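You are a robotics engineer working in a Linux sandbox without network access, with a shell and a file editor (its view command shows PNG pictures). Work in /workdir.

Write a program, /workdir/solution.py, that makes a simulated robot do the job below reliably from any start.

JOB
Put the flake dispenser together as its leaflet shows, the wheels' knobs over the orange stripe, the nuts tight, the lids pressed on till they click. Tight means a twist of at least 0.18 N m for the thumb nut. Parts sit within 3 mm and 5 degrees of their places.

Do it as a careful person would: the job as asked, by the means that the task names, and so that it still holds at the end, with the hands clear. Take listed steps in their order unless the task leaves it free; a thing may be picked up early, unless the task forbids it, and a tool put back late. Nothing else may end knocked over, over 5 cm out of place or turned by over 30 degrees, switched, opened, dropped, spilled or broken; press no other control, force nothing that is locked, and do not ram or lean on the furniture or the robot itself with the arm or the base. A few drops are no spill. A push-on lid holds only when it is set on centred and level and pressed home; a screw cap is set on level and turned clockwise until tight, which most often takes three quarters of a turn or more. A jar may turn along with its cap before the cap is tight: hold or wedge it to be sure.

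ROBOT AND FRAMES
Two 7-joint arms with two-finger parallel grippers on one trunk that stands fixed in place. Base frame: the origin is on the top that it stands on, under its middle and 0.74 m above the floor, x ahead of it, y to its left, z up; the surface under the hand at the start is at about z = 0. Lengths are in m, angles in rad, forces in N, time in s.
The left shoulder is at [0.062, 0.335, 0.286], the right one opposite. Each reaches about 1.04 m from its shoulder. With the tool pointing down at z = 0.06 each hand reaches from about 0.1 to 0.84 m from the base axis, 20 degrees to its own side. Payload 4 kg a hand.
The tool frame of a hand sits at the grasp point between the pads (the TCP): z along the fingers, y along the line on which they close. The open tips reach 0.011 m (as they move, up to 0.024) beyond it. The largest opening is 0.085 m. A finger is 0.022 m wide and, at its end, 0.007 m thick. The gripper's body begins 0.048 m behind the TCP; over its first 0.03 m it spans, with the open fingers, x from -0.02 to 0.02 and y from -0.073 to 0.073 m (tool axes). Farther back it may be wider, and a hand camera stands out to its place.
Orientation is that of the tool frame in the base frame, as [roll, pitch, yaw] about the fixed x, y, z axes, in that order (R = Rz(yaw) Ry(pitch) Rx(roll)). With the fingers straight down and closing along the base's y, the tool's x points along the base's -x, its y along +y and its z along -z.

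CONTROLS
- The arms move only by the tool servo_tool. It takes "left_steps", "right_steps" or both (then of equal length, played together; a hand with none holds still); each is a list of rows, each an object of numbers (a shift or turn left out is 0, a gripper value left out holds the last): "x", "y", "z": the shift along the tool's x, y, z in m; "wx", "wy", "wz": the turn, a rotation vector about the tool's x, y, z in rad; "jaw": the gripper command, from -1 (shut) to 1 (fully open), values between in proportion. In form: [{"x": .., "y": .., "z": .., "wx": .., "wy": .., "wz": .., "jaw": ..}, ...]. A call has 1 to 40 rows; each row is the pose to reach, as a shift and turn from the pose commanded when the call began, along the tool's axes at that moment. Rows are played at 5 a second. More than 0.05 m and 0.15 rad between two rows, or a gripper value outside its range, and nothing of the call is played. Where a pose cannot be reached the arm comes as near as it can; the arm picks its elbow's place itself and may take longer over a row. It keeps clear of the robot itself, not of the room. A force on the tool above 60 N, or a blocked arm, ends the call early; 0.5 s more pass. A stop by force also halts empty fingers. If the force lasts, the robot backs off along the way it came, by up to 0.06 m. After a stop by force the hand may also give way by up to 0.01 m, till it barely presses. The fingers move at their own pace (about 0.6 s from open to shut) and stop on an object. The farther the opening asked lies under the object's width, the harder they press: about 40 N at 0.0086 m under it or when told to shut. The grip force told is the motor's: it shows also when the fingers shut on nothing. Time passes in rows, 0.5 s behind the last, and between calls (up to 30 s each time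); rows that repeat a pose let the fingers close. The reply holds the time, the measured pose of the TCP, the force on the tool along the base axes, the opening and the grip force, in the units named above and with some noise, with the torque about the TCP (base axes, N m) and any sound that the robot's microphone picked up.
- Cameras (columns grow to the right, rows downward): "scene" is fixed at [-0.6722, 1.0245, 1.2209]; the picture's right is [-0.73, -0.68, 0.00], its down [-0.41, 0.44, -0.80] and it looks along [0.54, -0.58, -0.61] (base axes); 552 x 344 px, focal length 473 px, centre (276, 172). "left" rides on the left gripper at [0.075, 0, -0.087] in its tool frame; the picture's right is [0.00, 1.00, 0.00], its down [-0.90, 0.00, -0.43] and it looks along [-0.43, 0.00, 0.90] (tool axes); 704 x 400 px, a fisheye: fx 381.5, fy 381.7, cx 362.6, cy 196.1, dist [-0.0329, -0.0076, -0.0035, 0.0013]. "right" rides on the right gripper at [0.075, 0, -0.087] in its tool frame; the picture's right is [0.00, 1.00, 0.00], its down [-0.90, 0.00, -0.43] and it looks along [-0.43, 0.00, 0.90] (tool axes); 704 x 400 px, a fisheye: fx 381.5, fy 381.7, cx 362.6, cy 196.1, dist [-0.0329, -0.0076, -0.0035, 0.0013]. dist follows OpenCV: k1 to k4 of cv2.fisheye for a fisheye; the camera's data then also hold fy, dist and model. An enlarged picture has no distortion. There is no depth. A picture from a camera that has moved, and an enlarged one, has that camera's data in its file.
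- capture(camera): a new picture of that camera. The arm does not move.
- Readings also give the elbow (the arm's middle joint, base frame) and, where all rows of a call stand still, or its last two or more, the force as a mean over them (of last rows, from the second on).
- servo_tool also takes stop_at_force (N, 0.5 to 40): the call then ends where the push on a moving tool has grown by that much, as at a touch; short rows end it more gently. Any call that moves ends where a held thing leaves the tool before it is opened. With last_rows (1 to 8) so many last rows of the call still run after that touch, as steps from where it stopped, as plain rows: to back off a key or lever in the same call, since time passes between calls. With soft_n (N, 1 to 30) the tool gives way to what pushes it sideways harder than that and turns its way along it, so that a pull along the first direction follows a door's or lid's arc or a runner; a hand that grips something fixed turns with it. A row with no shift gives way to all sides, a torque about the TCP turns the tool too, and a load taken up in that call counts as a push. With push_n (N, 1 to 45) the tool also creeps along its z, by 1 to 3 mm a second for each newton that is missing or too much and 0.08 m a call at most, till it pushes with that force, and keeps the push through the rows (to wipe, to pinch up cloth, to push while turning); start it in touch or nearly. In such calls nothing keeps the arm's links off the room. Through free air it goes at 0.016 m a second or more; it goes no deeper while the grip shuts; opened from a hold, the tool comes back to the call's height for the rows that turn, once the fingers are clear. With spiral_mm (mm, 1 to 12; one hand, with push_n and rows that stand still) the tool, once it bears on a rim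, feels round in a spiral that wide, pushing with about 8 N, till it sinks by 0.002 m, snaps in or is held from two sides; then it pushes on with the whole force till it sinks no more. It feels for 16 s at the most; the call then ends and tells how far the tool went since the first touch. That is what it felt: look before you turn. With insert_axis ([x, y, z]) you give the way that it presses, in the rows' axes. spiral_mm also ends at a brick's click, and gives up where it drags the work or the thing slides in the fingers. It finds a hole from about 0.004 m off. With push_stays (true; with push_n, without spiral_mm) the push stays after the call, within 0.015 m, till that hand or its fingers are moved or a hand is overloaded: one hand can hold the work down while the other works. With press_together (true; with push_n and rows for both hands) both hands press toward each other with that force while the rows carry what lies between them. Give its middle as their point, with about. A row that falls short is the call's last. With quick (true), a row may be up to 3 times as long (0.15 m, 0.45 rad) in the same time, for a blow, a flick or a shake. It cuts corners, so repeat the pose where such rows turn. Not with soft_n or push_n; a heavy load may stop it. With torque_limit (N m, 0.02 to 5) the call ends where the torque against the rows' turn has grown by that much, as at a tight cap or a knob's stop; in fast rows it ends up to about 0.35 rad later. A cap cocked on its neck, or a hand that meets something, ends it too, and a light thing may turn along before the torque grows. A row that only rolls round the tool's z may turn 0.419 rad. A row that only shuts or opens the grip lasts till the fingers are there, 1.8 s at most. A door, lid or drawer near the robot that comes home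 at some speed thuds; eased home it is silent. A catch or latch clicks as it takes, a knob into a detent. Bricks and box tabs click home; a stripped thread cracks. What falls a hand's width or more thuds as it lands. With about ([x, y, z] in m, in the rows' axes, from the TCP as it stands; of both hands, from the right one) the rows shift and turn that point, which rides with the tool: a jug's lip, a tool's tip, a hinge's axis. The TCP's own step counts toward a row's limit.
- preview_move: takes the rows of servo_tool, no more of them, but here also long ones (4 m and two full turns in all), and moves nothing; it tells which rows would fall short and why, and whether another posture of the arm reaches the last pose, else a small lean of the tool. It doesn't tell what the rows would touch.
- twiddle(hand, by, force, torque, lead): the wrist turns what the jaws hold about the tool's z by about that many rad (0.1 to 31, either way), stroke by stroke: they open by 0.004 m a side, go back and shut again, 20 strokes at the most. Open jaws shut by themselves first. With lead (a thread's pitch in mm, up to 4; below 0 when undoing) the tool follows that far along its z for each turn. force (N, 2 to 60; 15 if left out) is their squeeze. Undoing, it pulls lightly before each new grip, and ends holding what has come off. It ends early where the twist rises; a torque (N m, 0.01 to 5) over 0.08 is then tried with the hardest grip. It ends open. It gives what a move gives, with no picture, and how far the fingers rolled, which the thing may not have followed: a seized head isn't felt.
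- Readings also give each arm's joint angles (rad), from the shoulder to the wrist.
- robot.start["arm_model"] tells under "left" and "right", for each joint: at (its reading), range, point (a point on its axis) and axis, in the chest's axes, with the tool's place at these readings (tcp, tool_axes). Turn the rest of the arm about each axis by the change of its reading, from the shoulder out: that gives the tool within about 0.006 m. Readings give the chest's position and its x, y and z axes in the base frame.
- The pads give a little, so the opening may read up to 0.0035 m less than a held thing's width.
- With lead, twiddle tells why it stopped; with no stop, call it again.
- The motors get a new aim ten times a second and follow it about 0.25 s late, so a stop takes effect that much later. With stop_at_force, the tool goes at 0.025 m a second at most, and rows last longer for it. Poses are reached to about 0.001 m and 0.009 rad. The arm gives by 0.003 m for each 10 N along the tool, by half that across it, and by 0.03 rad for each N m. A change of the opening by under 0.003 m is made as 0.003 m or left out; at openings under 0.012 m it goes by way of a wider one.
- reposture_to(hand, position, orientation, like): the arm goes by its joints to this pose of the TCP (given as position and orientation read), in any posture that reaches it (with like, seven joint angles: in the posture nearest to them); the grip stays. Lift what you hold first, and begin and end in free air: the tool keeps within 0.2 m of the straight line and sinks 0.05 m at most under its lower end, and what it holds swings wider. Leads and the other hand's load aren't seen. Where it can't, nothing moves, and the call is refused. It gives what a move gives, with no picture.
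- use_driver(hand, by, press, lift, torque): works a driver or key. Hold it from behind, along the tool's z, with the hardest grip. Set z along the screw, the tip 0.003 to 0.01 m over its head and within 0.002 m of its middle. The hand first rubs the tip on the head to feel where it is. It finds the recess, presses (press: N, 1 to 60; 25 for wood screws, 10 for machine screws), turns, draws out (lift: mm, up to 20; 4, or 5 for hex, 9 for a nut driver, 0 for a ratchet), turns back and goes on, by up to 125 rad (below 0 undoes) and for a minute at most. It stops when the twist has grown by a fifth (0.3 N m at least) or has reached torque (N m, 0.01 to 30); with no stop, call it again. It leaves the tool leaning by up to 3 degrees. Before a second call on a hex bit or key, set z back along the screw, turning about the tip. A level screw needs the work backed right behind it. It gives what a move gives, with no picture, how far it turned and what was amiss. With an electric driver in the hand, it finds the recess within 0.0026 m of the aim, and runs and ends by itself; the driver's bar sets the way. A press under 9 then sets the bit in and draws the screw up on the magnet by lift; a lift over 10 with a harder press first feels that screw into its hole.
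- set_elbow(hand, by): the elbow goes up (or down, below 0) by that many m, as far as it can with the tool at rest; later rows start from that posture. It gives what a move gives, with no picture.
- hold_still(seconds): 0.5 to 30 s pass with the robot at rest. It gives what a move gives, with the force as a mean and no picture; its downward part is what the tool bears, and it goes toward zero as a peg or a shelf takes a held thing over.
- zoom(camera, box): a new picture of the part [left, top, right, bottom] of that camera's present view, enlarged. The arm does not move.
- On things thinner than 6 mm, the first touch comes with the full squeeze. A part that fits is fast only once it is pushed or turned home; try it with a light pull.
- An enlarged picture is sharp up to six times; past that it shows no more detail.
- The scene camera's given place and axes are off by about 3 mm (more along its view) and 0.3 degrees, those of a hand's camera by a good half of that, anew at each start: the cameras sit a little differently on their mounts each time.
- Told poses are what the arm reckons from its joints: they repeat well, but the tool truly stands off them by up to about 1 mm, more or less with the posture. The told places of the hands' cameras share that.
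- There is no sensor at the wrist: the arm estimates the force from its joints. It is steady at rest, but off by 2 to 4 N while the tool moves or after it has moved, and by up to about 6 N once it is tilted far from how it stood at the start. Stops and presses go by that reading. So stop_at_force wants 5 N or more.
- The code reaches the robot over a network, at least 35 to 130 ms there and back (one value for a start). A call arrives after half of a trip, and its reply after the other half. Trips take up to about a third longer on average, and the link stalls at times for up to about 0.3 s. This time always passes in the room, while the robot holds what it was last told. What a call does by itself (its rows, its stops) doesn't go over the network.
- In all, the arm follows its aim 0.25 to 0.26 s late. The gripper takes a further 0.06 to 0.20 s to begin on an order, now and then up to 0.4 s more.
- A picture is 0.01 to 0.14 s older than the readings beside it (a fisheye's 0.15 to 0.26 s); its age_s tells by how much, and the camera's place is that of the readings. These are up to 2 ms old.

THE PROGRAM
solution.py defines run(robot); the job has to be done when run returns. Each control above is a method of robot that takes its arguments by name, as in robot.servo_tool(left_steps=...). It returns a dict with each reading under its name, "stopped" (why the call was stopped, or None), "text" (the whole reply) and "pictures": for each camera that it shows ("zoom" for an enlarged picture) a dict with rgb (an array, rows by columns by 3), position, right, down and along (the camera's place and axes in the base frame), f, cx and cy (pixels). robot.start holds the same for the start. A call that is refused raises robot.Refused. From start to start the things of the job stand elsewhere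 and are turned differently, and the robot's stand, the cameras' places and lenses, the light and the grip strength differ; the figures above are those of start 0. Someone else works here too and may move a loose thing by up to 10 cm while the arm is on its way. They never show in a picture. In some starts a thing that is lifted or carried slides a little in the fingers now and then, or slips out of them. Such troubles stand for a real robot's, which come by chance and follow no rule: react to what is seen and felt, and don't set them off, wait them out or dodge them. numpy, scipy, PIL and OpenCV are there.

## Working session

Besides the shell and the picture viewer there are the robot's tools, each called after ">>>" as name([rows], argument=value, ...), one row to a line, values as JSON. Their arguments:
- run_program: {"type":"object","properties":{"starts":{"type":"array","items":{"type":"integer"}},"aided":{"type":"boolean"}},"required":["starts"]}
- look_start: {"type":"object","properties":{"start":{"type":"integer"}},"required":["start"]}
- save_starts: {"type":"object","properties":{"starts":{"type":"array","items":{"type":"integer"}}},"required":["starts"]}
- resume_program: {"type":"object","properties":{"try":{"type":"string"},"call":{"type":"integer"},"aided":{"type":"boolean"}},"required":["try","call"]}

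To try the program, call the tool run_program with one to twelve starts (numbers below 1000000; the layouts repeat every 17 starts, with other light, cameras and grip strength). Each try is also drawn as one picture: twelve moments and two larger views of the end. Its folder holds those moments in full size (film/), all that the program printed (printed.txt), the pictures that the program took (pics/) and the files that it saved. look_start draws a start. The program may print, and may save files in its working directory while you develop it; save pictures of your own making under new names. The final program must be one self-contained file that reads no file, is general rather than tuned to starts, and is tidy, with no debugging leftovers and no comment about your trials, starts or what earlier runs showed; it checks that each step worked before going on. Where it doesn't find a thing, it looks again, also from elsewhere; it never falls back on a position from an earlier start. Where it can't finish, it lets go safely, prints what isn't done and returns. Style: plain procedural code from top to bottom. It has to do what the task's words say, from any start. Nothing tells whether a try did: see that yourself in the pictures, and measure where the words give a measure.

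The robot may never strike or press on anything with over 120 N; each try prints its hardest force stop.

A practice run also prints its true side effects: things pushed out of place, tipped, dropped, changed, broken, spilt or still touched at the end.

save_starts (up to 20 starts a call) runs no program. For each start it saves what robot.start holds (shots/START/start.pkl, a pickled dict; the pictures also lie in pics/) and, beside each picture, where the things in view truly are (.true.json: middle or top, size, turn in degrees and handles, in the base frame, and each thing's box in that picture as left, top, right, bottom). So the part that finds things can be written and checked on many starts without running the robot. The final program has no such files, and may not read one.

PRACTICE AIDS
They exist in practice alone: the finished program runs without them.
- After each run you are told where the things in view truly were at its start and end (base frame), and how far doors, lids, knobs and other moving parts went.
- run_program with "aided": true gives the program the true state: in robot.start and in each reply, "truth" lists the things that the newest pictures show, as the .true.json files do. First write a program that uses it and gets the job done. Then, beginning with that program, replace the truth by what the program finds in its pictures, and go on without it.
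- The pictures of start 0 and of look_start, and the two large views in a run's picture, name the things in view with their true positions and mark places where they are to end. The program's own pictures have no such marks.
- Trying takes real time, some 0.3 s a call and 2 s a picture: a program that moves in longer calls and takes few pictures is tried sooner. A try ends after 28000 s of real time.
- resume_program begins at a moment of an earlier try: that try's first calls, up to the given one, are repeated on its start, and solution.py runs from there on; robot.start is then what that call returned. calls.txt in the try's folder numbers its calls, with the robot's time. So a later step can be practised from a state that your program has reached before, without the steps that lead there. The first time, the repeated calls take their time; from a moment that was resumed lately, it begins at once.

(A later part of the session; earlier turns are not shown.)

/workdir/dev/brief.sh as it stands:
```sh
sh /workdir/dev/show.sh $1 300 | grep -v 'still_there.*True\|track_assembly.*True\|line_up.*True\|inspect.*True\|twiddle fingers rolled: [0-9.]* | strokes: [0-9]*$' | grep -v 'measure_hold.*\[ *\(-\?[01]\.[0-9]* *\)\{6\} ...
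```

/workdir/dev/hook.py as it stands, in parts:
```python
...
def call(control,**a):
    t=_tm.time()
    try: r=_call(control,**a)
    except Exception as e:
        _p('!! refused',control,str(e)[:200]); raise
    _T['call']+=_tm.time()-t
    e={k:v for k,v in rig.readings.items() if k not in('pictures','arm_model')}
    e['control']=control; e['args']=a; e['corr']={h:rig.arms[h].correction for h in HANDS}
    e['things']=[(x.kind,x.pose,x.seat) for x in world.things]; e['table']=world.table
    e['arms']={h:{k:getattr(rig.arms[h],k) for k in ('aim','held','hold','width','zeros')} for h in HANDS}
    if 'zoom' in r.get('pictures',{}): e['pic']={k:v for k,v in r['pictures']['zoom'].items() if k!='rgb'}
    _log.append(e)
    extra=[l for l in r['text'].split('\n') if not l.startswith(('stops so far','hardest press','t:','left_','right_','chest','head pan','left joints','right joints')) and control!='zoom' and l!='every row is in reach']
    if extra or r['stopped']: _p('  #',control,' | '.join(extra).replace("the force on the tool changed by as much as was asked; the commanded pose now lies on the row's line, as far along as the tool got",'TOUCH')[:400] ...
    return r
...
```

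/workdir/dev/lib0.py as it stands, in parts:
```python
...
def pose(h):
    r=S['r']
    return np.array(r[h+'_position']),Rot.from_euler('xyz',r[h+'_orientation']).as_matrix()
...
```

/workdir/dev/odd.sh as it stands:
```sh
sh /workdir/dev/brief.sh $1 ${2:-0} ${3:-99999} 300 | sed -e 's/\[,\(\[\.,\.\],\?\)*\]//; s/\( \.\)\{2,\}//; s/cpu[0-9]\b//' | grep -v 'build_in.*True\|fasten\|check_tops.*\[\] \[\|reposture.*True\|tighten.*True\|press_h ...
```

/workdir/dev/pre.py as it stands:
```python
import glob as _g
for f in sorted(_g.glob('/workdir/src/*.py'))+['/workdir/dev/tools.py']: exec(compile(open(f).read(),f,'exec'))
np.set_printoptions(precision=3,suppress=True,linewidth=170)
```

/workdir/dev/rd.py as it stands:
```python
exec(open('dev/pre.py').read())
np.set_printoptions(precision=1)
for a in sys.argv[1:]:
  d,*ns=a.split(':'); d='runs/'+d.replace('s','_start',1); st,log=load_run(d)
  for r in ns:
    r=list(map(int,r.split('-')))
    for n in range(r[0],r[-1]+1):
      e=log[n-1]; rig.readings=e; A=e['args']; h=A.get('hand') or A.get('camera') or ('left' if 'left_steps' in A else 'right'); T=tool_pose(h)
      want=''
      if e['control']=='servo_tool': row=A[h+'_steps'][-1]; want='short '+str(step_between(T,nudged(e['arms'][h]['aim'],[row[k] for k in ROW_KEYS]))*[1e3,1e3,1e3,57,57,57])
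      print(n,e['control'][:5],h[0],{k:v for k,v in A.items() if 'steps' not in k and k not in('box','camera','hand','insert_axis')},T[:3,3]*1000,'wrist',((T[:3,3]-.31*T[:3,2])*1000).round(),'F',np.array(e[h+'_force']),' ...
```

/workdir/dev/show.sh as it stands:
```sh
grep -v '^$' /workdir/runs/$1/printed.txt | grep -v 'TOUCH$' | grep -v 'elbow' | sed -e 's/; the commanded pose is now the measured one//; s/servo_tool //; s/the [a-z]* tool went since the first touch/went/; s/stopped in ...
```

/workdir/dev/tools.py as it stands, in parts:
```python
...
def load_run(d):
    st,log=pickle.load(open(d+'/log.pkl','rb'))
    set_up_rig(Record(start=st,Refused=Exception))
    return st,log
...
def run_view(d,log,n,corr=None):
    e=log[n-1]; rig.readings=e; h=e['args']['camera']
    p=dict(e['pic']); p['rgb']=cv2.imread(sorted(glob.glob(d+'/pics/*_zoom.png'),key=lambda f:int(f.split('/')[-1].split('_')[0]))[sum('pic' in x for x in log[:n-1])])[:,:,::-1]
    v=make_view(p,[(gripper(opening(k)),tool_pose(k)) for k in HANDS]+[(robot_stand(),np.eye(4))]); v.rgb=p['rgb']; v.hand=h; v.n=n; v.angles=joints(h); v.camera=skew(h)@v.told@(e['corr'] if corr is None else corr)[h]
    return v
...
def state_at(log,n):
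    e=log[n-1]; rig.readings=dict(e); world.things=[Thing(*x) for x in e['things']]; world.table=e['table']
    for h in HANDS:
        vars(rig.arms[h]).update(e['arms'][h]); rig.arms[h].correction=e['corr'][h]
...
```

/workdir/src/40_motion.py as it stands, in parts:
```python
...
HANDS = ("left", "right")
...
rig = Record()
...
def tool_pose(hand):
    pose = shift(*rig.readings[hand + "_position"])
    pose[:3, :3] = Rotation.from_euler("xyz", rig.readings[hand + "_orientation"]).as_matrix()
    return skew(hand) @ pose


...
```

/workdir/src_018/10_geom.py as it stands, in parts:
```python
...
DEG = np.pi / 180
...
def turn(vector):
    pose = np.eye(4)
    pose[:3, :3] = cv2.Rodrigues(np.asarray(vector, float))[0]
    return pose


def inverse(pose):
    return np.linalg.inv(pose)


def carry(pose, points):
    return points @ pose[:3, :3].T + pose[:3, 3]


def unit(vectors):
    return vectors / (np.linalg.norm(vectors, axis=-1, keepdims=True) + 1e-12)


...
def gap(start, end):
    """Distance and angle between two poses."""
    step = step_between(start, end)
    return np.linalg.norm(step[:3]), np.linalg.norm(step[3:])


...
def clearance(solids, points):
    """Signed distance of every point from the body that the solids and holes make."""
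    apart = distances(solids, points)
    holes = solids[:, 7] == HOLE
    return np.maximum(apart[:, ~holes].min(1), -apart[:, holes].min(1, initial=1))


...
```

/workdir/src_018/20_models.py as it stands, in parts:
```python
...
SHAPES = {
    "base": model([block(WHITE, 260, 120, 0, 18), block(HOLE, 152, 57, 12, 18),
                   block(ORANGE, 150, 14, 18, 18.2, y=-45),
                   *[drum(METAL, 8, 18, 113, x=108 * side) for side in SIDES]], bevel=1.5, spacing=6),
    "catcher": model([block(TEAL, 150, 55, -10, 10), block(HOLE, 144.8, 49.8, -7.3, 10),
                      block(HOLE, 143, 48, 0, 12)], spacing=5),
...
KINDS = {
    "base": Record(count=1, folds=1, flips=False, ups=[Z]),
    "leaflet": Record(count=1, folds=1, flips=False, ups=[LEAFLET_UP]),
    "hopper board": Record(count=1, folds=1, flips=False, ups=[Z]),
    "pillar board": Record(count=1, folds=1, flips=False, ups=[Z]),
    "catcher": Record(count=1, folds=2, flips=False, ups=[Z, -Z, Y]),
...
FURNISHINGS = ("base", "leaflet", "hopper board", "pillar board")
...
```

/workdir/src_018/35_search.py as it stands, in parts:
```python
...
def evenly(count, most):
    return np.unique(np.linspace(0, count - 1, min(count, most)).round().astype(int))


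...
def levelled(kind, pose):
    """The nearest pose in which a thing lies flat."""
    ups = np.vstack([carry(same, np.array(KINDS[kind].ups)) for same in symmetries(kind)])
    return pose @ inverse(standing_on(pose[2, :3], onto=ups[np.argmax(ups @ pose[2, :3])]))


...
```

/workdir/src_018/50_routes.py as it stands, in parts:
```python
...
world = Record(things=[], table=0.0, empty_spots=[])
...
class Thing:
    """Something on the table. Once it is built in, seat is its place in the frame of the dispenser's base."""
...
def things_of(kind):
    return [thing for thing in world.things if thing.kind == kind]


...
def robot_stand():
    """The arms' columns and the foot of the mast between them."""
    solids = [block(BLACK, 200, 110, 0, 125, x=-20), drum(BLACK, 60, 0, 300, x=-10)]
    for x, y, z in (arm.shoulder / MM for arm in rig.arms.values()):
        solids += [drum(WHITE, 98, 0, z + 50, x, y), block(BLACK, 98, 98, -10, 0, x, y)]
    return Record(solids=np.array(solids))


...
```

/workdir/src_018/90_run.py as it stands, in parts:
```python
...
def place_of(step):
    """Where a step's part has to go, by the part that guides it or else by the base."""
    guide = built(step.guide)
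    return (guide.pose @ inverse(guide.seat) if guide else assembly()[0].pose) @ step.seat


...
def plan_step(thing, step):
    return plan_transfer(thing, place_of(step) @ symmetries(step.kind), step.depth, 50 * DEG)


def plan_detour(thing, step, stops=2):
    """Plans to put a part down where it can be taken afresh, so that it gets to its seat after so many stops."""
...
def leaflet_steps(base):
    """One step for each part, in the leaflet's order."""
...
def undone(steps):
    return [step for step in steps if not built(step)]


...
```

```bash
cd /workdir && sed -i "s/extra=\[l for l in r\['text'\]/extra=[l for l in r.get('text','REFUSED')/" dev/hook.py; sh dev/show.sh 019_start237 200 | awk '$1+0>=350' | grep -v 'track_assembly.*True\|measure_hold' | sed -e 's/  */ /g; s/\[ /[/g' | cut -c1-170 | head -50; grep -A22 Traceback runs/019_start237/printed.txt | grep 'File' | cut -c1-80
```

```text
 354 1160 line_up right chute+45 . -> True [0.1 1. 0.9 0.1 -0.1 -0.2] 
 355 1162 lower right . -> None [0.1 -0.1 -1.1 -0.1 -0.1 -0. ] 
 356 1162 sink right chute+45 . -> True [-0.3 -0.1 -0.7 -0.2 -0. -0. ] 
 364 1177 look_at_seat right chute+45 -> chute@[295 107 110] [0.2 0.1 -0. 0.3 -0.2 -0.1] sc 0.81/0.81 
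 364 1177 fasten chute@[295 107 110] chute+45 -> None 
 372 1204 inspect chute@[309 -532 25] right -> True [0.6 -0.2 -0.2 -0. 0. 0. ] tilt 90 
 377 1221 still_there chute@[309 -533 25] right -> True [-0.1 -0.1 -0. ] sc 0.80/0.80 
 381 1230 pick chute@[309 -533 25] plan(right c20 t15/75 w52/72) -> True w 52.0 
 387 1245 lower right . -> None [0.1 0.5 1.7 -0.5 0.2 0. ] 
 389 1248 holding right -> False 
 389 1248 put_down right . . -> True 
 389 1248 route right . -> None 
 389 1248 travel right . -> False 
 389 1248 route right . -> None 
 389 1248 travel right . -> False 
 389 1248 route right . -> None 
 389 1248 travel right . -> False 
 389 1248 inspect chute@[300 -120 35] right -> True [0. 0. 0. -0. 0. -0.] tilt 1 
 390 1251 route right . -> None 
 390 1251 travel right . -> False 
 390 1251 pick chute@[300 -120 35] plan(right c4 t1/0 w52/72) -> False w 72.1 
 390 1251 route right . -> None 
 392 1267 reposture right . -> True 
 400 1289 inspect chute@[300 -120 35] left -> True [-0.2 0.9 -2. 0.5 -0.2 0.3] tilt 0 cpu4
 404 1300 still_there chute@[300 -119 33] left -> True [0.5 -0.3 0.2] sc 0.78/0.78 
 408 1309 pick chute@[300 -119 33] plan(left c4 t0/0 w52/72) -> True w 52.0 
 415 1319 line_up left chute-45 . -> True [0.8 -0.7 0.9 0.1 0.1 0.1] 
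 416 1321 lower left . -> None [0.4 -0.5 0.3 0. -0.1 0.1] 
 417 1321 sink left chute-45 . -> True [0.2 -0.4 0.5 0. -0.3 0.1] 
 425 1336 look_at_seat left chute-45 -> chute@[385 90 112] [0.5 -0.7 0.2 0.1 0. -0.3] sc 0.78/0.78 
 425 1336 fasten chute@[385 90 112] chute-45 -> None 
 433 1356 give_up wheel@[269 -240 24] -> None 
 442 1382 search -> None [wheel@[265 -279 25]] cpu10
 442 1382 find_near [269 -240 24] -> None cpu11
 442 1382 inspect wheel@[269 -240 24] left -> False [0. 0. 0. -0. -0. -0.] tilt 90 cpu12
 451 1414 inspect wheel@[265 -279 25] left -> True [0.3 -0.1 -0.2 -0. -0.1 0.2] tilt 90 
 459 1444 still_there wheel@[265 -279 25] left -> True [0.6 -0.8 0.2] sc 0.72/0.72 
 463 1453 pick wheel@[265 -279 25] plan(left c7 t0/0 w31/51) -> True w 31.6 
  File "solution.py", line 2048, in run
  File "solution.py", line 1974, in run
  File "solution.py", line 1939, in work_on
  File "solution.py", line 1924, in bring
  File "solution.py", line 1806, in insert
  File "solution.py", line 2021, in g
  File "solution.py", line 1743, in line_up
  File "solution.py", line 2021, in g
```

```bash
cd /workdir && python3 dev/rd.py 019s237:378-393 | cut -c1-200;  python3 dev/rd.py 019s237:462-470 | cut -c1-200
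```

```text
378 servo r {'stop_at_force': 10} [ 300.3 -562.6   36.3] wrist [ 279. -640.  336.] F [1.  0.3 1.8] w71.6 short [ 0.2 -0.4 -0.   0.1  0.  -0.1] [ 0.9  0.6 -0.1  2.1  0.5  0.6  0.5]
379 servo r {} [ 300.4 -562.5   36.3] wrist [ 279. -639.  336.] F [0.9 0.4 2. ] w52.0 short [ 0.2 -0.3 -0.   0.1 -0.1 -0.1] [ 0.9  0.6 -0.1  2.1  0.5  0.6  0.5]
380 servo r {'stop_at_force': 30} [ 300.4 -562.8   61.4] wrist [ 279. -639.  361.] F [1.1 0.6 0.7] w52.0 short [-0.  -0.2  0.1 -0.1 -0.1 -0.1] [ 0.8  0.6 -0.2  2.1  0.4  0.7  0.5]
381 servo r {} [ 300.3 -562.8  121.7] wrist [ 279. -640.  421.] F [ 0.5  0.5 -0.5] w52.0 short [ 0.  -0.3  0.4  0.1 -0.1 -0.1] [ 0.8  0.4 -0.2  2.   0.4  0.9  0.6]
382 servo r {} [ 313.8 -233.4  125.8] wrist [ 326. -507.  271.] F [-0.4 -0.3 -0.1] w52.0 short [ 0.8 -0.7 -0.3  0.2  0.1 -0. ] [ 0.4  0.8 -0.3  2.3  1.   1.3  2. ]
383 servo r {} [ 300.1 -131.6  105.2] wrist [ 300. -431.  187.] F [-1.2 -1.4  1.8] w52.0 short [ 0.2 -0.1 -0.2 -0.   0.2  0. ] [ 0.2  1.1 -0.2  2.4  1.3  1.4  2.7]
384 servo r {} [ 300.2 -131.8  105.2] wrist [ 300. -431.  186.] F [-1.2 -1.4  1.8] w52.0 short [-0.5 -0.2  0.2 -0.   0.2  0.1] [ 0.2  1.1 -0.2  2.4  1.3  1.4  2.7]
385 zoom r {} [ 300.2 -131.8  105.2] wrist [ 300. -431.  186.] F [-1.2 -1.4  1.8] w52.0  [ 0.2  1.1 -0.2  2.4  1.3  1.4  2.7]
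386 servo r {'stop_at_force': 10} [ 300.3 -131.6   79.5] wrist [ 300. -431.  158.] F [-1.8  0.1  1.1] w52.0 short [ 0.4 -0.2 -0.1 -0.1 -0.1 -0.2] [ 0.2  1.2 -0.2  2.4  1.3  1.4  2.7]
387 servo r {'stop_at_force': 8} [ 300.4 -130.9   66.7] wrist [ 300. -430.  148.] F [-0.1 -1.4  1.4] w52.0 short [-5.8 -0.3  0.9 -0.   0.5 -0.2] [ 0.2  1.2 -0.2  2.4  1.3  1.4  2.6]
388 servo r {} [ 300.4 -131.6   67.4] wrist [ 300. -431.  148.] F [-0.8 -0.6  3.7] w60.9 short [-0.5 -0.1  0.9  0.1 -0.3  0.1] [ 0.2  1.2 -0.2  2.4  1.3  1.4  2.6]
389 servo r {} [ 300.2 -201.4   85.1] wrist [ 300. -501.  164.] F [-1.5  0.2  0.2] w60.9 short [ 0.8  0.1  0.9  0.1 -0.6  0.2] [ 0.4  1.2 -0.3  2.3  1.1  1.4  2.7]
390 servo r {} [ 300.2 -201.2   85.1] wrist [ 299. -501.  163.] F [-1.4  0.2  0.2] w72.1 short [ 0.3 -0.   0.2  0.1 -0.3  0. ] [ 0.4  1.2 -0.3  2.3  1.1  1.4  2.7]
391 servo r {} [ 288.9 -208.   285.6] wrist [ 287. -508.  364.] F [-1.4 -0.8  1.3] w72.1 short [ 0.5  0.1  1.   0.2 -0.1 -0.2] [-0.1  0.6 -1.   2.4  0.8  1.9  3. ]
392 repos r {'position': [0.20989999999999998, -0.5399, 0.2858], 'orientation': [3.141592653589793, 0.0, -2.220446049250313e-16], 'like': [-0.9505468408120753, -0.08682647901399188, -0.0, 2.0146065928
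393 servo l {} [420.1 320.1 221.9] wrist [377. 306. 529.] F [ 0.1  1.4 -1.2] w41.1 short [ 0.6 -2.1 -0.6  0.4  0.1 -0.3] [-0.3  0.2 -0.4  2.   0.2  0.9  0.3]
462 servo l {'stop_at_force': 30} [ 224.2 -274.    67. ] wrist [ 225. -274.  377.] F [-0.3  0.  -3.3] w31.6 short [0.8 0.4 0.6 0.1 0.1 0. ] [ 1.1  1.  -0.5  1.1  0.4  1.1 -1.4]
463 servo l {} [ 223.9 -274.   127. ] wrist [ 225. -274.  437.] F [-0.3  0.4 -1.9] w31.6 short [ 1.   0.3  0.3 -0.   0.2 -0. ] [ 1.1  1.  -0.5  1.   0.4  1.3 -1.4]
464 servo l {} [285.5  30.8 220.2] wrist [286.  29. 530.] F [-0.1  0.6 -2.7] w31.6 short [-0.1 -0.7  1.  -0.1  0.4 -0.3] [ 0.2  0.4 -1.   1.8  0.4  1.1 -0.1]
465 servo l {} [235.1 164.8 206.3] wrist [235. 164. 516.] F [-0.3  0.2 -2.7] w31.6 short [ 0.1 -0.1 -0.3 -0.   0.2  0. ] [-0.7  0.1 -1.5  2.2  0.1  0.9  0.9]
466 zoom l {} [235.1 164.8 206.3] wrist [235. 164. 516.] F [-0.3  0.2 -2.7] w31.6  [-0.7  0.1 -1.5  2.2  0.1  0.9  0.9]
467 set_e l {'by': 0.15} [235.1 164.8 206.3] wrist [235. 164. 516.] F [-0.2  0.4 -2.5] w31.6  [-0.7  0.1 -1.5  2.2  0.1  0.9  0.9]
468 servo l {} [284.7 451.8 264.4] wrist [284. 451. 574.] F [ 0.5 -0.4 -2.1] w31.6 short [ 0.3 -0.1 -0.3 -0.2  0.  -0.2] [-2.   0.4 -1.8  2.   0.4  1.2  0.5]
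469 servo l {} [209.3 539.6 285.2] wrist [209. 540. 595.] F [-0.3  0.7 -1.8] w31.6 short [ 0.6 -0.5 -0.6  0.1 -0.   0. ] [-2.4  0.4 -1.9  2.   0.4  1.3  0.4]
470 repos l {'position': [0.20989999999999998, 0.5401, 0.2858], 'orientation': [3.141592653589793, 0.0, -2.220446049250313e-16], 'like': [-0.9505468408120753, -0.08710715644376654, 0.0, 2.014416012279
```

```bash
cd /workdir && cat > dev/sheet.py <<'EOF'
# python3 dev/sheet.py cols width 018s207:a-b[:n...]  (call numbers; runs without a log)
import sys,glob,cv2,numpy as np
ims=[]
for a in sys.argv[3:]:
    d,*rs=a.split(':'); d='/workdir/runs/'+d.replace('s','_start',1)
    calls=[int(l.split()[0]) for l in open(d+'/calls.txt') if 'zoom' in l]
    pics=sorted(glob.glob(d+'/pics/*_zoom.png'),key=lambda f:int(f.split('/')[-1].split('_')[0]))
    for r in rs:
        lo,hi=(list(map(int,r.split('-')))*2)[:2]
        for n,f in zip(calls,pics):
            if lo<=n<=hi:
                im=cv2.resize(cv2.imread(f),(int(sys.argv[2]),)*2,interpolation=cv2.INTER_AREA); cv2.putText(im,str(n),(3,16),0,.55,(0,0,255),2); ims.append(im)
c=int(sys.argv[1])
while len(ims)%c: ims.append(ims[0]*0)
cv2.imwrite('/workdir/v/a.png',np.vstack([np.hstack(ims[r:r+c]) for r in range(0,len(ims),c)])); print(len(ims))
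EOF
for s in 207 235 229; do echo "== $s"; awk '{c=substr($4,1,1); if($4=="set_elbow")c="E"; if(c=="s")c="."; if($1%50==0)printf "[%d]",$1; printf "%s",c}' runs/018_start$s/calls.txt; echo; done
```

```text
== 207
.r.r..z.z.zE.zE..z..z...zE.z.z....z.z.zE.zE..z..z[50]...zE.z.z....z..z.z..z.....z.z.z.......z...zE..z.z[100].z..z.z...z.....z.z.z..z...z.z.z..z..z.z...z.....z[150].z.z..z...z.z.z.z.z.z...z........z.z.z..z.z.z.z.z.[200]z...z.....z.z.z..z....z.z.z..z..z.z...z.....z.z.z.[250].z...z.z.z..z...ttt...z.z.z...z..z.z...r....z.....[300]..z.z..z...z.z.zE..zE.zE.z...r..z.z.zE.zE..z..z...[350]zE.z.z....z.z.zE.zE..z..z...zE.z.z...zE.z.z..r..z.[400]z.zE.zE..z..z...zE.z.z....z.z.zE.zE..z..z...zE.z.z[450]...zE.z.z..r..z.z.zE.zE..z..z...zE.z.z....z.z.zE.z[500]E..z..z...zE.z.z...zE.z.z..r..z.z.zE.zE..z..z...z.[550]z.z....z.z.zE.zE..z..z...zE.z.z...zE.z.z..r..z.z.z[600]E.zE..z..z...zE.z.z....z.z.zE.zE..z..z...zE.z.z...[650]zE.z.z..r..z.z.zE.zE..z..z...zE.z.z....z.z.zE.zE..[700]z..z...zE.z.z.z.z.z.z.z.z....z.z.zE.zE..z..z...zE.[750]z.z....z.z.zE.zE..z..z...z.z.z...zE.z.z..r..z.z.zE[800].zE..z..z...zE.z.z....z.z.zE.zE..z..z...zE.z.z..z.[850]z.z.....zE.z.z.z.z.z..z.z.z.z..z..z...zE.z.z....z.[900]z.zE.z..z..z...z.z.z....z.z.z..z.z.z..
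== 235
.r.r..z.z.zE.zE..z..z...zE.z.z....z.z.zE.zE..z..z[50]...zE.z.z...z.z..z..z......z.z.z.......z....z.z.z.[100]..r..z.z.z.E.z.....z.z.z..z...z.z.z..z..z...r....z[150]......z.z.z..z....z..z.z....r..zE..zE.z...z......z[200]E.z.z..z....z.z.z..r...z.z.z...z.......z.z..z...r.[250].zE..z.z..z.......z.z.z..z....z.z.z.z...ttt...z.z.[300]z..r...z.z.z.....z.z.zE.zE..z..z...zE.z.z....z.z.z[350].zE..z..z...zE.z.z...z.z.z.....z.z.zE.zE..z..z...z[400]E.z.z....z.z.z.zE..z..z...zE.z.z...z.z.z...r..z.z.[450]zE.zE..z..z...zE.z.z....z.z.zE.zE..z..z...zE.z.z..[500].z.z.z.....z.z.zE.zE..z..z...zE.z.z....z.z.z.zE..z[550]..z...zE.z.z...z.z.z...r..z.z.z.zE..z..z...zE.z.z.[600]...z.z.zE.zE..z..z...zE.z.z...z.z.z.....z.z.z.z..z[650]..z...zE.z.z....z.z.z.zE..z..z...zE.z.z..z.z.z..z.[700]z.z..r..z.z.zE.zE..z..z...zE.z.z....z.z.zE.zE..z..[750]z...zE.z.z.....z..z.z....z.zE.z.....z.z.zE.zE..zE.[800].z...zE.z.z....z.z.z.zE..z..z...z.z.z..z.z.z.z.z.z[850]..r..z.z.zE.zE..z..z...zE.z.z....z.z.zE.zE..z..z..[900].zE.z.z..z.z..z..z.zE.z..r..z.z.zE.zE..z..z...zE.z[950].z....z.z.zE.zE..z..z...zE.z.z..z.z.z..z.z.z..r..z[1000].z.zE.zE..z..z...zE.z.z....z.z.zE.zE..z..z...zE.z.[1050]z...z.z.z...
== 229
.r.r..z.z.zE.zE..z..z...zE.z.z....z.z.zE.zE..z..z[50]...zE.z.z...z.z..z..z......z.z.z.......z....z..z.z[100]...r..z..z.z...z......z.z.z..z...zE.z.zE..z..z.z..[150].z.....z.z.z..z...z.z.z.z.z.z..z......z.z.z..z...z[200].z.z.z.z..z...z.....z.z.z..z...zE.z.zE..z...ttt...[250]z.z.z....r...z.z..z..z.....z.z.z..z...z.z.z..z...t[300]tt...z.z.z..z.z..z....z.....z.z.z..z....z.z.z..z.z[350].z...z.....z.z.z..z...z.z.z...zE.z..z.....r...z...[400]...z......zE.z.z..z.....z.z.z..z....z.z.z..r..zE.z[450]..z.E..z.....z.......z..z.z....r...z......zE.z.z..[500]z...z.z.z..r.z.z.z...z......z.z.z....z...z.z.zE...[550].z..zE.z.E...z......z.z.z..z...z.z.z..z.z..z..z...[600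]...z.z.z.......z...z.z.z.z..........z.z..z...z....[650]....zE.z.z.z.z.z.z.z.z..r..z.z.zE.zE..z..z...z.z.z[700]....z.z.zE.zE..z..z...zE.z.z..z..zE.r...z.....z.z.[750]zE.zE..z..z...z.z.z....z.z.zE.zE..z..z...zE.z.z..z[800].z.z.z.z.z..r..z.z.zE.z..z..z...z.z.z....z.z.zE.zE[850]..z..z...zE.z.z..z..zE..z.....z.z.z.zE..z..z...z.z[900].z....z.z.z.zE..z..z...zE.z.z...zE.z.zE.z.z.z..z.z[950].zE.zE..z..z...z.z.z..r..z.z.zE.zE..z..z...z.z.z..[1000].zE..zE..z.....z.z.zE.zE..z..z...zE.z.z....z.z.zE.[1050]zE..zE..z...zE.z.z..z.z.z.z.z.z..r..z.z.zE.zE..z..[1100]z...zE.z.z....z.z.zE.zE..z..z...zE.z.z..z..zE..z..[1150]...z.z.zE.zE..z..z...zE.z.z....z.z.zE.zE..z..z...z[1200]E.z.z...zE...zE.z.z.z.z..z.z.z.zE..z..z...z.z.z..r[1250]..z.z.zE.zE..zE..z...zE.z.z..z..zE.r...z.....z.z.z[1300]E.zE..z..z...zE.z.z....z.z.zE.zE..z..z...zE.z.z...[1350].z.z.zE.zE..z..z...zE.z.z....z.z.zE.zE..z..z...zE.[1400]z.z..
```

```bash
cd /workdir && python3 dev/sheet.py 5 300 018s207:283-330
```

```text
15
```

View /workdir/v/a.png

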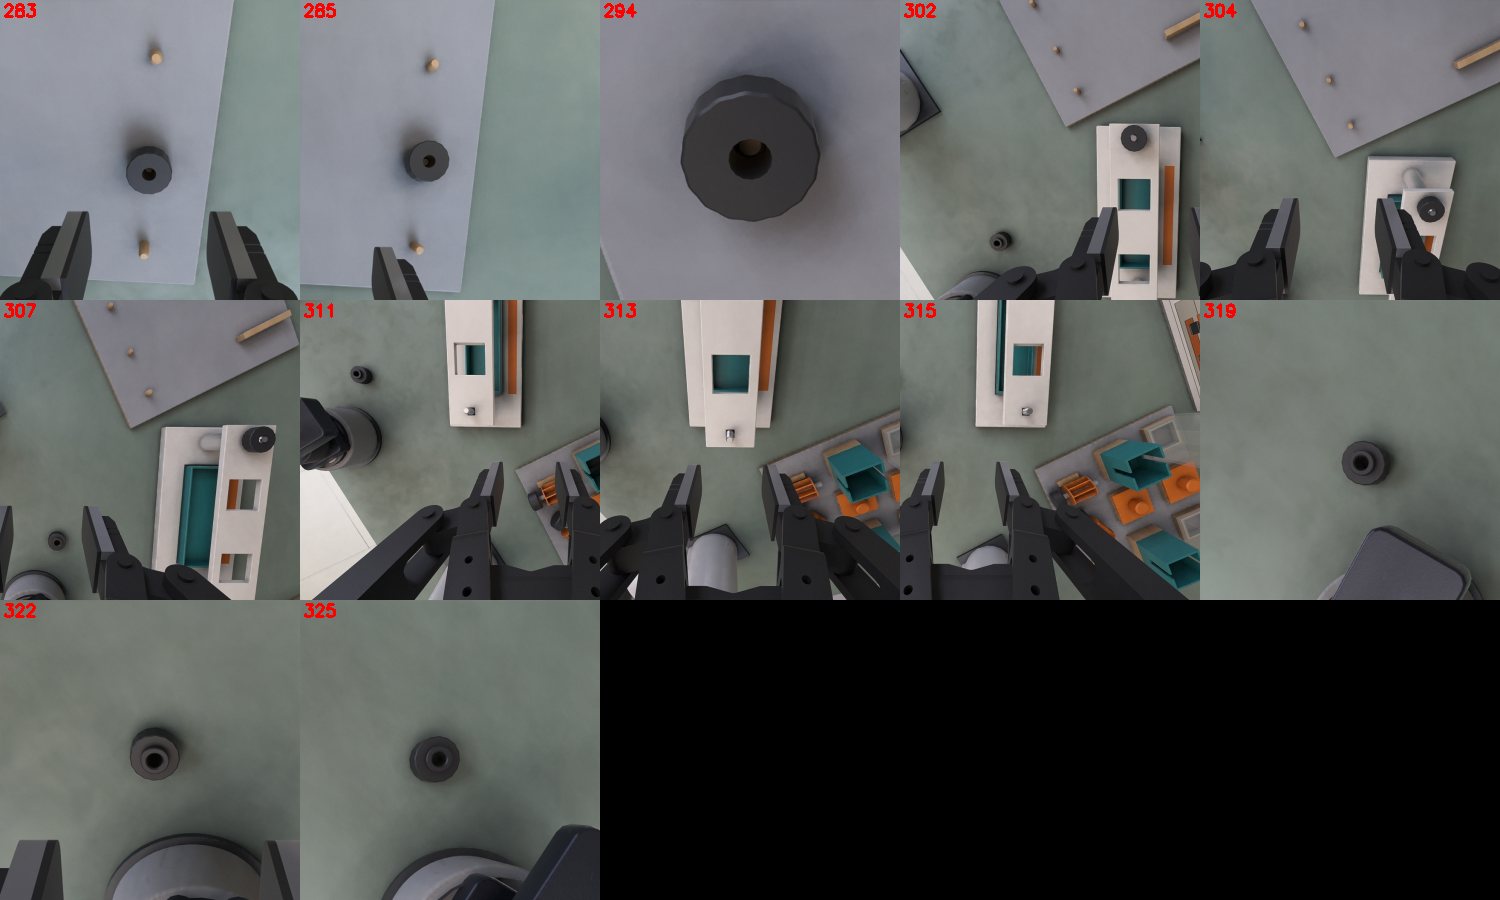

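```bash
cd /workdir && python3 dev/sheet.py 6 250 018s235:308-312:372-377:436-441 018s229:603-680
```

```text
30
```

View /workdir/v/a.png

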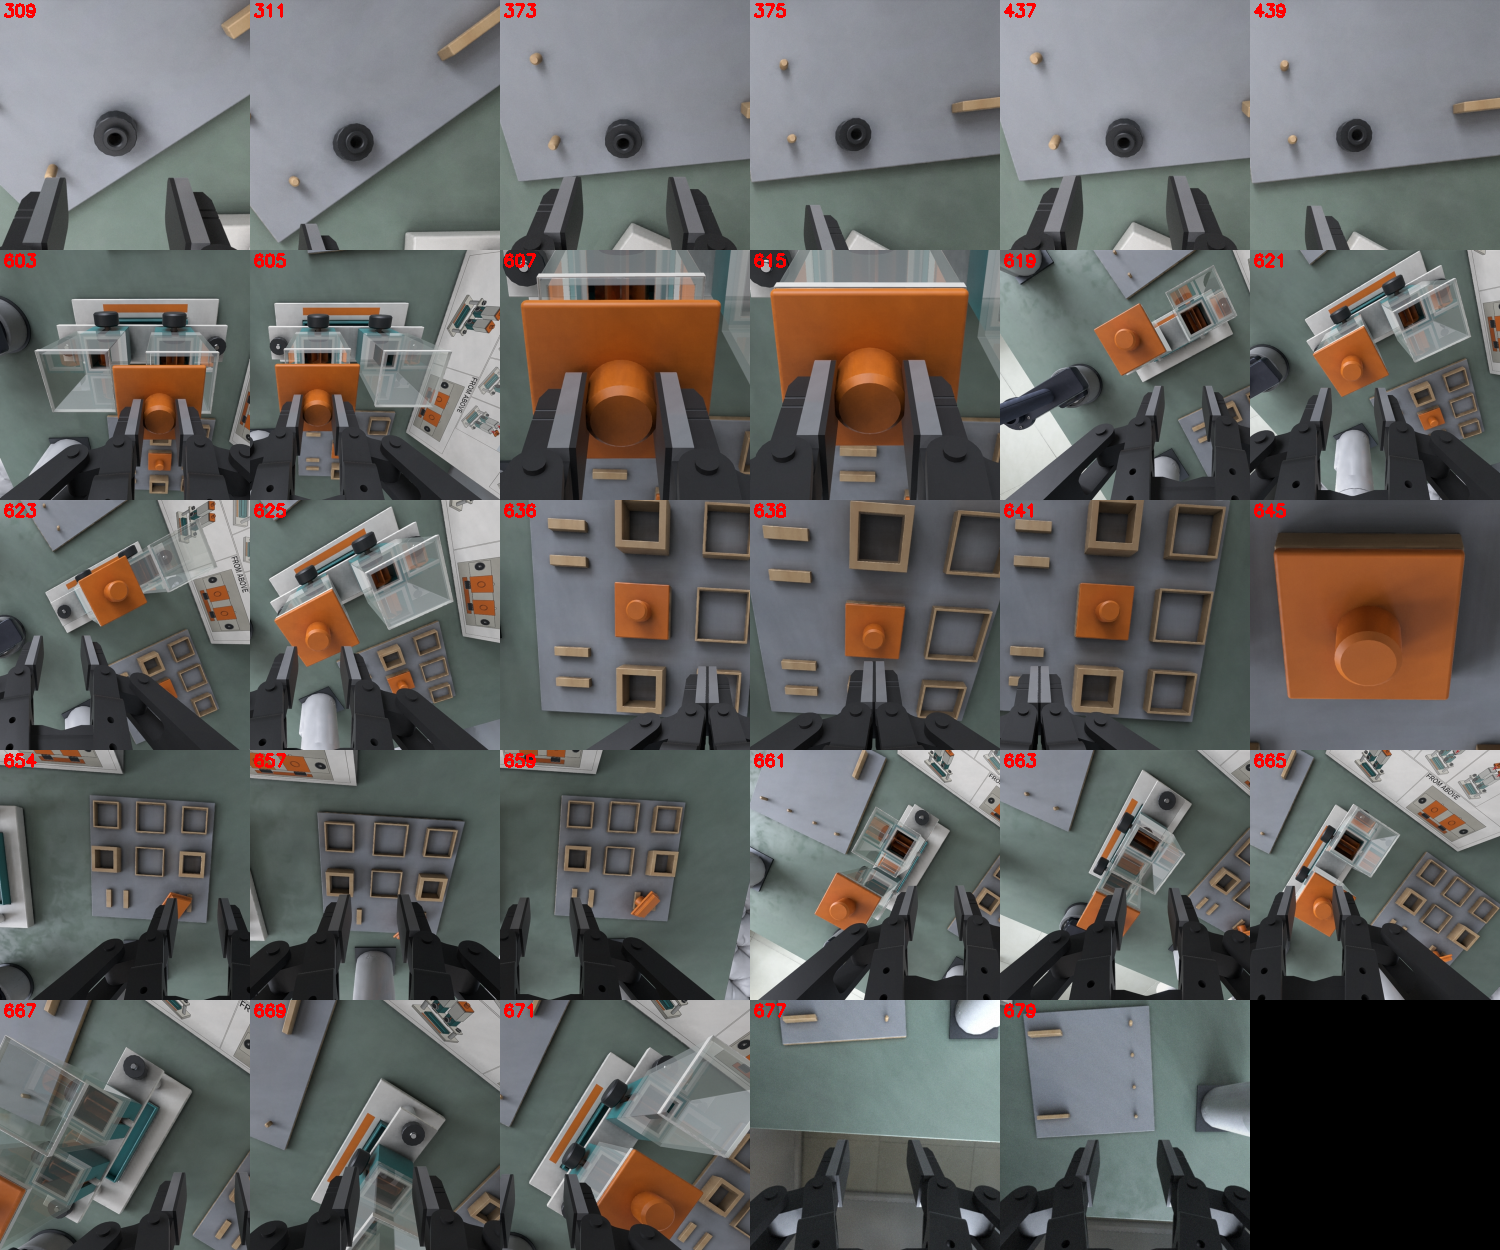

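```bash
cd /workdir; grep -c "slipped out" runs/019_*/printed.txt; cat > dev/drops.py <<'EOF'
exec(open('/workdir/dev/pre.py').read())
rng=np.random.default_rng(int(sys.argv[1]))
def com(kind):
    s=SHAPES[kind]; lo,hi=s.skin.min(0),s.skin.max(0); p=lo+(hi-lo)*rng.random((20000,3)); 
    return p[clearance(s.solids,p)<0].mean(0)
COM={k:com(k) for k in KINDS if k not in FURNISHINGS}
def drop(kind,xy):
    s=SHAPES[kind]; c=COM[kind]; pts=np.vstack([s.points[evenly(len(s.points),160)],s.skin[evenly(len(s.skin),160)]])-c
    near=[(SHAPES[t.kind].solids,inverse(t.pose)) for t in world.things if np.linalg.norm(t.pose[:2,3]-xy)<SHAPES[t.kind].radius+s.radius+.05]+[(robot_stand().solids,np.eye(4))]
    def sd(P): return np.min([P[:,2]-world.table]+[clearance(so,carry(b,P)) for so,b in near],0)
    R=Rotation.random(random_state=rng).as_matrix() if kind not in('plate','catcher') or rng.random()<.3 else (turn(Z*rng.random()*6.3)@turn(rng.normal(size=3)*.3))[:3,:3]
    p=np.r_[xy,.3]
    if sd(pts@R.T+p).min()<0: return None
    while True:
        d=sd(pts@R.T+p).min()
        if d<.0005: break
        p[2]-=d
    rg2=(pts**2).sum(1).mean()*.5; v=np.zeros(6); dt=.004; still=0
    for it in range(500):
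        v[2]-=9.81*dt; v*=.9; r=pts@R.T; P=r+p; d=sd(P); k=np.flatnonzero(d<.002); k=k[evenly(len(k),14)] if len(k) else k
        if len(k):
            k=np.r_[k,d.argmin()]
            g=sd(np.vstack([P[k]+e*2e-4 for e in np.eye(3)])).reshape(3,-1).T-d[k,None]; n=unit(g); lam=np.zeros(len(k)); fr=np.zeros((len(k),3))
            J=np.array([np.hstack([np.eye(3),np.cross(np.eye(3),ri[None]).T*1]) for ri in r[k]]); W=np.r_[1,1,1,[1/rg2]*3]
            for _ in range(4):
                for i in range(len(k)):
                    Jn=n[i]@J[i]; m=1/(Jn@(W*Jn)+1e-9); new=max(0,lam[i]-(Jn@v+d[k[i]]/dt*(1 if d[k[i]]>0 else .2))*m); v+=W*Jn*(new-lam[i]); lam[i]=new
                    u=J[i]@v; u-=n[i]*(n[i]@u); f=fr[i]-u/(1+r[k[i]]@r[k[i]]/rg2); L=np.linalg.norm(f)
                    if L>.6*new: f*=.6*new/L
                    v+=W*((f-fr[i])@J[i]); fr[i]=f
        p+=v[:3]*dt; R=turn(v[3:]*dt)[:3,:3]@R
        still=still+1 if np.linalg.norm(v[:3])<.004 and np.linalg.norm(v[3:])<.15 else 0
        if still>8: break
    T=np.eye(4); T[:3,:3]=R; T[:3,3]=p-R@c
    if not KINDS[kind].folds: T=T@turn(Z*np.arctan2(T[2,1],T[2,0]))
    if gap(T,levelled(kind,T))[1]<2*DEG: T=levelled(kind,T)
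    return T
out=[]
for d in sys.argv[2:]:
    st,log=load_run(d); prev=None
    for n,e in enumerate(log,1):
        held=[(h,e['arms'][h]['held']) for h in HANDS if e['arms'][h]['held']]
        if held and not prev:
            h,kind=held[0]; state_at(log,n); step=undone(leaflet_steps(things_of('base')[0]))[0]
            if step.kind==kind:
                for rep in range(2):
                    a=rng.random()**1.5; xy=(1-a)*tool_pose(h)[:2,3]+a*place_of(step)[:2,3]+rng.normal(size=2)*.045
                    T=drop(kind,xy)
                    if T is not None: out.append((d,n,kind,T))
        prev=held
    pickle.dump(out,open('/workdir/drops%s.pkl'%sys.argv[1],'wb'))
print(len(out))
EOF
export OMP_NUM_THREADS=1 OPENBLAS_NUM_THREADS=1; time (timeout 560 python3 dev/drops.py 1 runs/019_start{207,229,235,240,242} runs/017_start{205,206} & timeout 560 python3 dev/drops.py 2 runs/017_start{210,213,215,217,219,233} runs/016_start211; wait)
```

```text
runs/019_start207/printed.txt:0
runs/019_start221/printed.txt:3
runs/019_start229/printed.txt:4
runs/019_start235/printed.txt:0
runs/019_start237/printed.txt:0
runs/019_start240/printed.txt:0
runs/019_start241/printed.txt:0
runs/019_start242/printed.txt:0
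216
226
real	1m39.465s
user	3m12.884s
sys	0m0.136s
```

```bash
cd /workdir && cat > dev/droptest.py <<'EOF'
exec(open('/workdir/dev/pre.py').read())
cases=pickle.load(open('/workdir/drops%s.pkl'%sys.argv[1],'rb')); last=None; res=[]
only=None
if len(sys.argv)>3: only=[r[0] for r in pickle.load(open('/workdir/dres%s_%s.pkl'%(sys.argv[1],sys.argv[3]),'rb')) if r[2] not in sys.argv[4:]+['direct']]
for i,(d,n,kind,T) in enumerate(cases):
    if only is not None and i not in only: continue
    if d!=last: st,log=load_run(d); last=d
    state_at(log,n)
    for a in rig.arms.values(): a.held=None; a.mishaps=[]
    step=undone(leaflet_steps(things_of('base')[0]))[0]; th=Thing(kind,T); world.things.append(th); t=time.time()
    how='direct' if plan_step(th,step) else 'detour' if plan_detour(th,step) else 'tumble' if 'plan_tumble' in globals() and plan_tumble(th) else 'NONE'
    res.append((i,kind,how,time.time()-t,T)); pickle.dump(res,open('/workdir/dres%s_%s.pkl'%(sys.argv[1],sys.argv[2]),'wb'))
EOF
cat > dev/dres.py <<'EOF'
import pickle,sys,numpy as np,collections
np.set_printoptions(precision=2,suppress=True)
R=[(k,*r) for k in '12' for r in pickle.load(open('/workdir/dres%s_%s.pkl'%(k,sys.argv[1]),'rb'))]
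for kind in dict.fromkeys(r[2] for r in R): print(kind,dict(collections.Counter(r[3] for r in R if r[2]==kind)),'max %.0f s'%max(r[4] for r in R if r[2]==kind))
for k,i,kind,how,t,T in sorted(R,key=lambda r:(r[2],r[5][2,2])):
    if how in sys.argv[2:]: print('%s:%d'%(k,i),kind,*(T[:3,3]*1000).round().astype(int),'up',*T[2,:3].round(1))
EOF
export OMP_NUM_THREADS=1 OPENBLAS_NUM_THREADS=1; time (python3 dev/droptest.py 1 a & python3 dev/droptest.py 2 a; wait); python3 dev/dres.py a NONE
```

```text
Still running in the background as job /tmp/bash_jobs.1000/f569b048ac0f (pid 8561).
```

```bash
cd /workdir && python3 dev/dres.py a NONE;  F='pick.*True\|twiddle\|dip_in.*True\|SANK\|measure_hold.*/0.[6-9]'; sh dev/odd.sh 019_start221 60 520 130 | grep -v "$F" | head -40
```

```text
catcher {'direct': 33, 'NONE': 5} max 9 s
pillar {'direct': 37, 'detour': 13, 'NONE': 4} max 32 s
plate {'NONE': 3, 'direct': 27} max 2 s
nut {'NONE': 23, 'direct': 25, 'detour': 5} max 56 s
chute {'NONE': 16, 'detour': 28, 'direct': 18} max 6 s
wheel {'detour': 18, 'direct': 39, 'NONE': 1} max 13 s
hopper {'NONE': 7, 'detour': 29, 'direct': 20} max 11 s
lid {'direct': 25, 'NONE': 23} max 13 s
1:33 catcher 180 167 11 up 0.0 -0.1 -1.0
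1:69 catcher 302 180 21 up -0.1 -0.2 -1.0
1:156 catcher 332 176 50 up -0.5 -0.0 -0.9
2:133 catcher 366 42 44 up -0.0 1.0 -0.0
2:2 catcher 230 19 78 up 0.2 1.0 0.0
2:112 chute 260 47 28 up -0.0 0.0 -1.0
2:16 chute 343 -47 28 up 0.0 -0.0 -1.0
2:109 chute 367 -58 125 up -0.0 0.0 -1.0
2:183 chute 453 -207 35 up -0.0 0.0 -1.0
2:147 chute 360 -54 51 up -0.0 0.0 -1.0
1:15 chute 287 -194 38 up 0.3 0.0 -1.0
1:172 chute 343 -260 40 up -0.4 -0.0 -0.9
1:12 chute 311 -184 40 up -0.5 -0.0 -0.8
2:81 chute 348 -101 38 up 0.6 -0.0 -0.8
1:51 chute 336 -277 69 up 0.0 -0.6 -0.8
2:108 chute 428 -377 40 up -0.9 -0.1 -0.3
2:79 chute 353 -218 41 up 0.3 -0.9 -0.2
2:182 chute 285 0 49 up 0.3 1.0 -0.1
1:171 chute 353 -110 46 up 0.9 0.5 -0.0
1:48 chute 299 -194 23 up 0.0 1.0 -0.0
1:81 chute 428 -322 42 up -0.8 -0.6 0.0
1:22 hopper 370 -57 44 up -0.0 0.0 -1.0
1:63 hopper 249 -548 44 up 0.0 -0.0 -1.0
1:60 hopper 357 -119 53 up -0.0 -0.5 -0.9
2:160 hopper 385 -55 194 up 0.0 0.8 -0.7
2:156 hopper 415 -71 41 up 0.9 0.3 0.2
2:193 hopper 262 -64 37 up -0.0 1.0 0.2
2:161 hopper 367 -54 127 up -0.6 0.1 0.8
2:95 lid 373 -262 15 up -0.0 -0.0 -1.0
2:63 lid 554 -289 8 up 0.0 -0.0 -1.0
2:65 lid 296 -139 8 up 0.0 -0.0 -1.0
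1:153 lid 448 -179 14 up 0.1 0.1 -1.0
2:35 lid 374 -240 15 up 0.1 -0.2 -1.0
2:123 lid 512 -224 10 up -0.1 -0.5 -0.9
2:32 lid 522 -243 11 up -0.4 -0.3 -0.8
2:124 lid 405 -263 28 up -0.0 0.6 -0.8
2:62 lid 377 -94 11 up 0.6 -0.1 -0.8
2:94 lid 307 -86 11 up 0.0 -0.6 -0.8
2:34 lid 338 -63 10 up 0.0 -0.6 -0.8
1:27 lid 439 -202 14 up 0.0 -0.6 -0.8
2:92 lid 338 -72 11 up -0.6 0.0 -0.8
2:93 lid 186 68 19 up -0.6 0.3 -0.7
2:162 lid 502 -243 23 up 0.7 -0.2 -0.7
2:194 lid 346 -173 37 up 0.0 0.7 -0.7
1:187 lid 313 -401 33 up -0.3 -0.7 -0.6
1:185 lid 435 -300 22 up 0.9 0.0 -0.5
2:197 lid 292 -29 26 up 0.9 -0.1 -0.5
2:122 lid 496 -291 26 up 0.3 0.8 -0.4
1:125 lid 327 -226 32 up 0.0 1.0 -0.2
1:186 lid 293 -287 36 up -0.0 -1.0 0.0
1:65 lid 127 -65 21 up 0.2 -0.2 1.0
2:206 nut 421 137 4 up 0.0 0.0 -1.0
2:11 nut 364 151 1 up 0.0 -0.0 -1.0
2:45 nut 315 216 10 up 0.0 -0.0 -1.0
2:107 nut 273 318 9 up 0.0 -0.0 -1.0
2:10 nut 336 168 1 up 0.0 0.0 -1.0
1:79 nut 185 451 5 up 0.0 -0.0 -1.0
1:106 nut 271 319 10 up 0.0 -0.0 -1.0
1:107 nut 389 362 10 up 0.0 0.0 -1.0
1:136 nut 365 308 6 up 0.0 -0.0 -1.0
2:75 nut 304 300 10 up 0.0 0.0 -1.0
1:165 nut 380 273 13 up 0.0 0.0 -1.0
2:46 nut 344 479 3 up -0.0 -0.0 -1.0
1:164 nut 345 109 6 up -0.0 -0.0 -1.0
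1:166 nut 266 139 13 up -0.0 -0.0 -1.0
2:74 nut 142 315 2 up -0.0 -0.0 -1.0
1:8 nut 409 228 13 up -0.0 0.0 -1.0
2:44 nut 403 192 6 up 0.3 -0.0 -1.0
2:104 nut 398 140 9 up 0.7 -0.0 -0.7
1:76 nut 274 46 28 up 1.0 -0.0 -0.0
2:143 nut 508 -7 12 up 1.0 -0.0 -0.0
1:47 nut 386 67 11 up 1.0 -0.0 -0.0
2:175 nut 243 148 14 up 1.0 0.0 0.0
1:108 nut 371 210 16 up 1.0 0.0 0.0
1:130 pillar 395 73 2 up 1.0 -0.0 -0.0
2:138 pillar 272 -175 9 up 1.0 -0.0 -0.0
1:160 pillar 229 305 9 up 1.0 0.0 -0.0
2:168 pillar 143 205 11 up 1.0 -0.0 0.0
1:6 plate 517 246 33 up 0.0 1.0 -0.0
2:42 plate 366 134 77 up 0.0 -1.0 0.0
2:173 plate 297 211 33 up 0.0 -1.0 0.2
2:83 wheel 87 79 12 up 1.0 0.0 0.0
 166 429 holding left -> False 
 166 429 put_down left . -> True 
 216 556 # the held thing left the tool
 226 572 search [plate@[456 297 14]] cpu18
 226 572 find_near [453 298 111] cpu19
 226 572 holding left -> False cpu19
 226 572 pick plate@[454 298 17] plan(left c4 t0/0 w56/76) -> False w 65.3 cpu19
 248 639 lower left [0. 0.3 7.7 -0.2 0. 0.3] 
 251 648 sink left plate+0 -> True [-2. 1.2 -1. -0.2 0.2 0.1] 
 287 734 lower right [0.3 -0.2 9.3 0.2 -0.1 -0.2] 
 289 750 # went: [-0.0053, -0.009, -0.0008]
 290 750 sink right nut-108 -> True [-4.9 -9.8 -0.5 0.6 -0.5 0.1] 
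 472 1496 lower left [-0.3 -0.2 34.6 -0.2 0.2 -0.1] 
 474 1514 # went: [-0.0002, 0.0003, -0.0001]
 475 1514 sink left wheel-45 -> False [0.4 -2. 37.5 7.3 -0.5 -0.3] 
 484 1527 lower left [0.2 -0.2 33.9 0. 0.1 -0.1] 
 486 1546 # went: [0.0001, -0.0001, -0.0005]
 487 1546 sink left wheel-45 -> False [0.4 -0.4 37.4 5.9 -0.1 -0.3] 
 492 1552 line_up left wheel-45 -> False [0.2 0.5 -0.5 0. 0.3 -0. ] 
 499 1567 holding left -> False 
 499 1567 put_down left . -> True 
 499 1567 set_aside left 
 506 1581 look_at_seat left wheel-45 sc 0.38/0.41 
```

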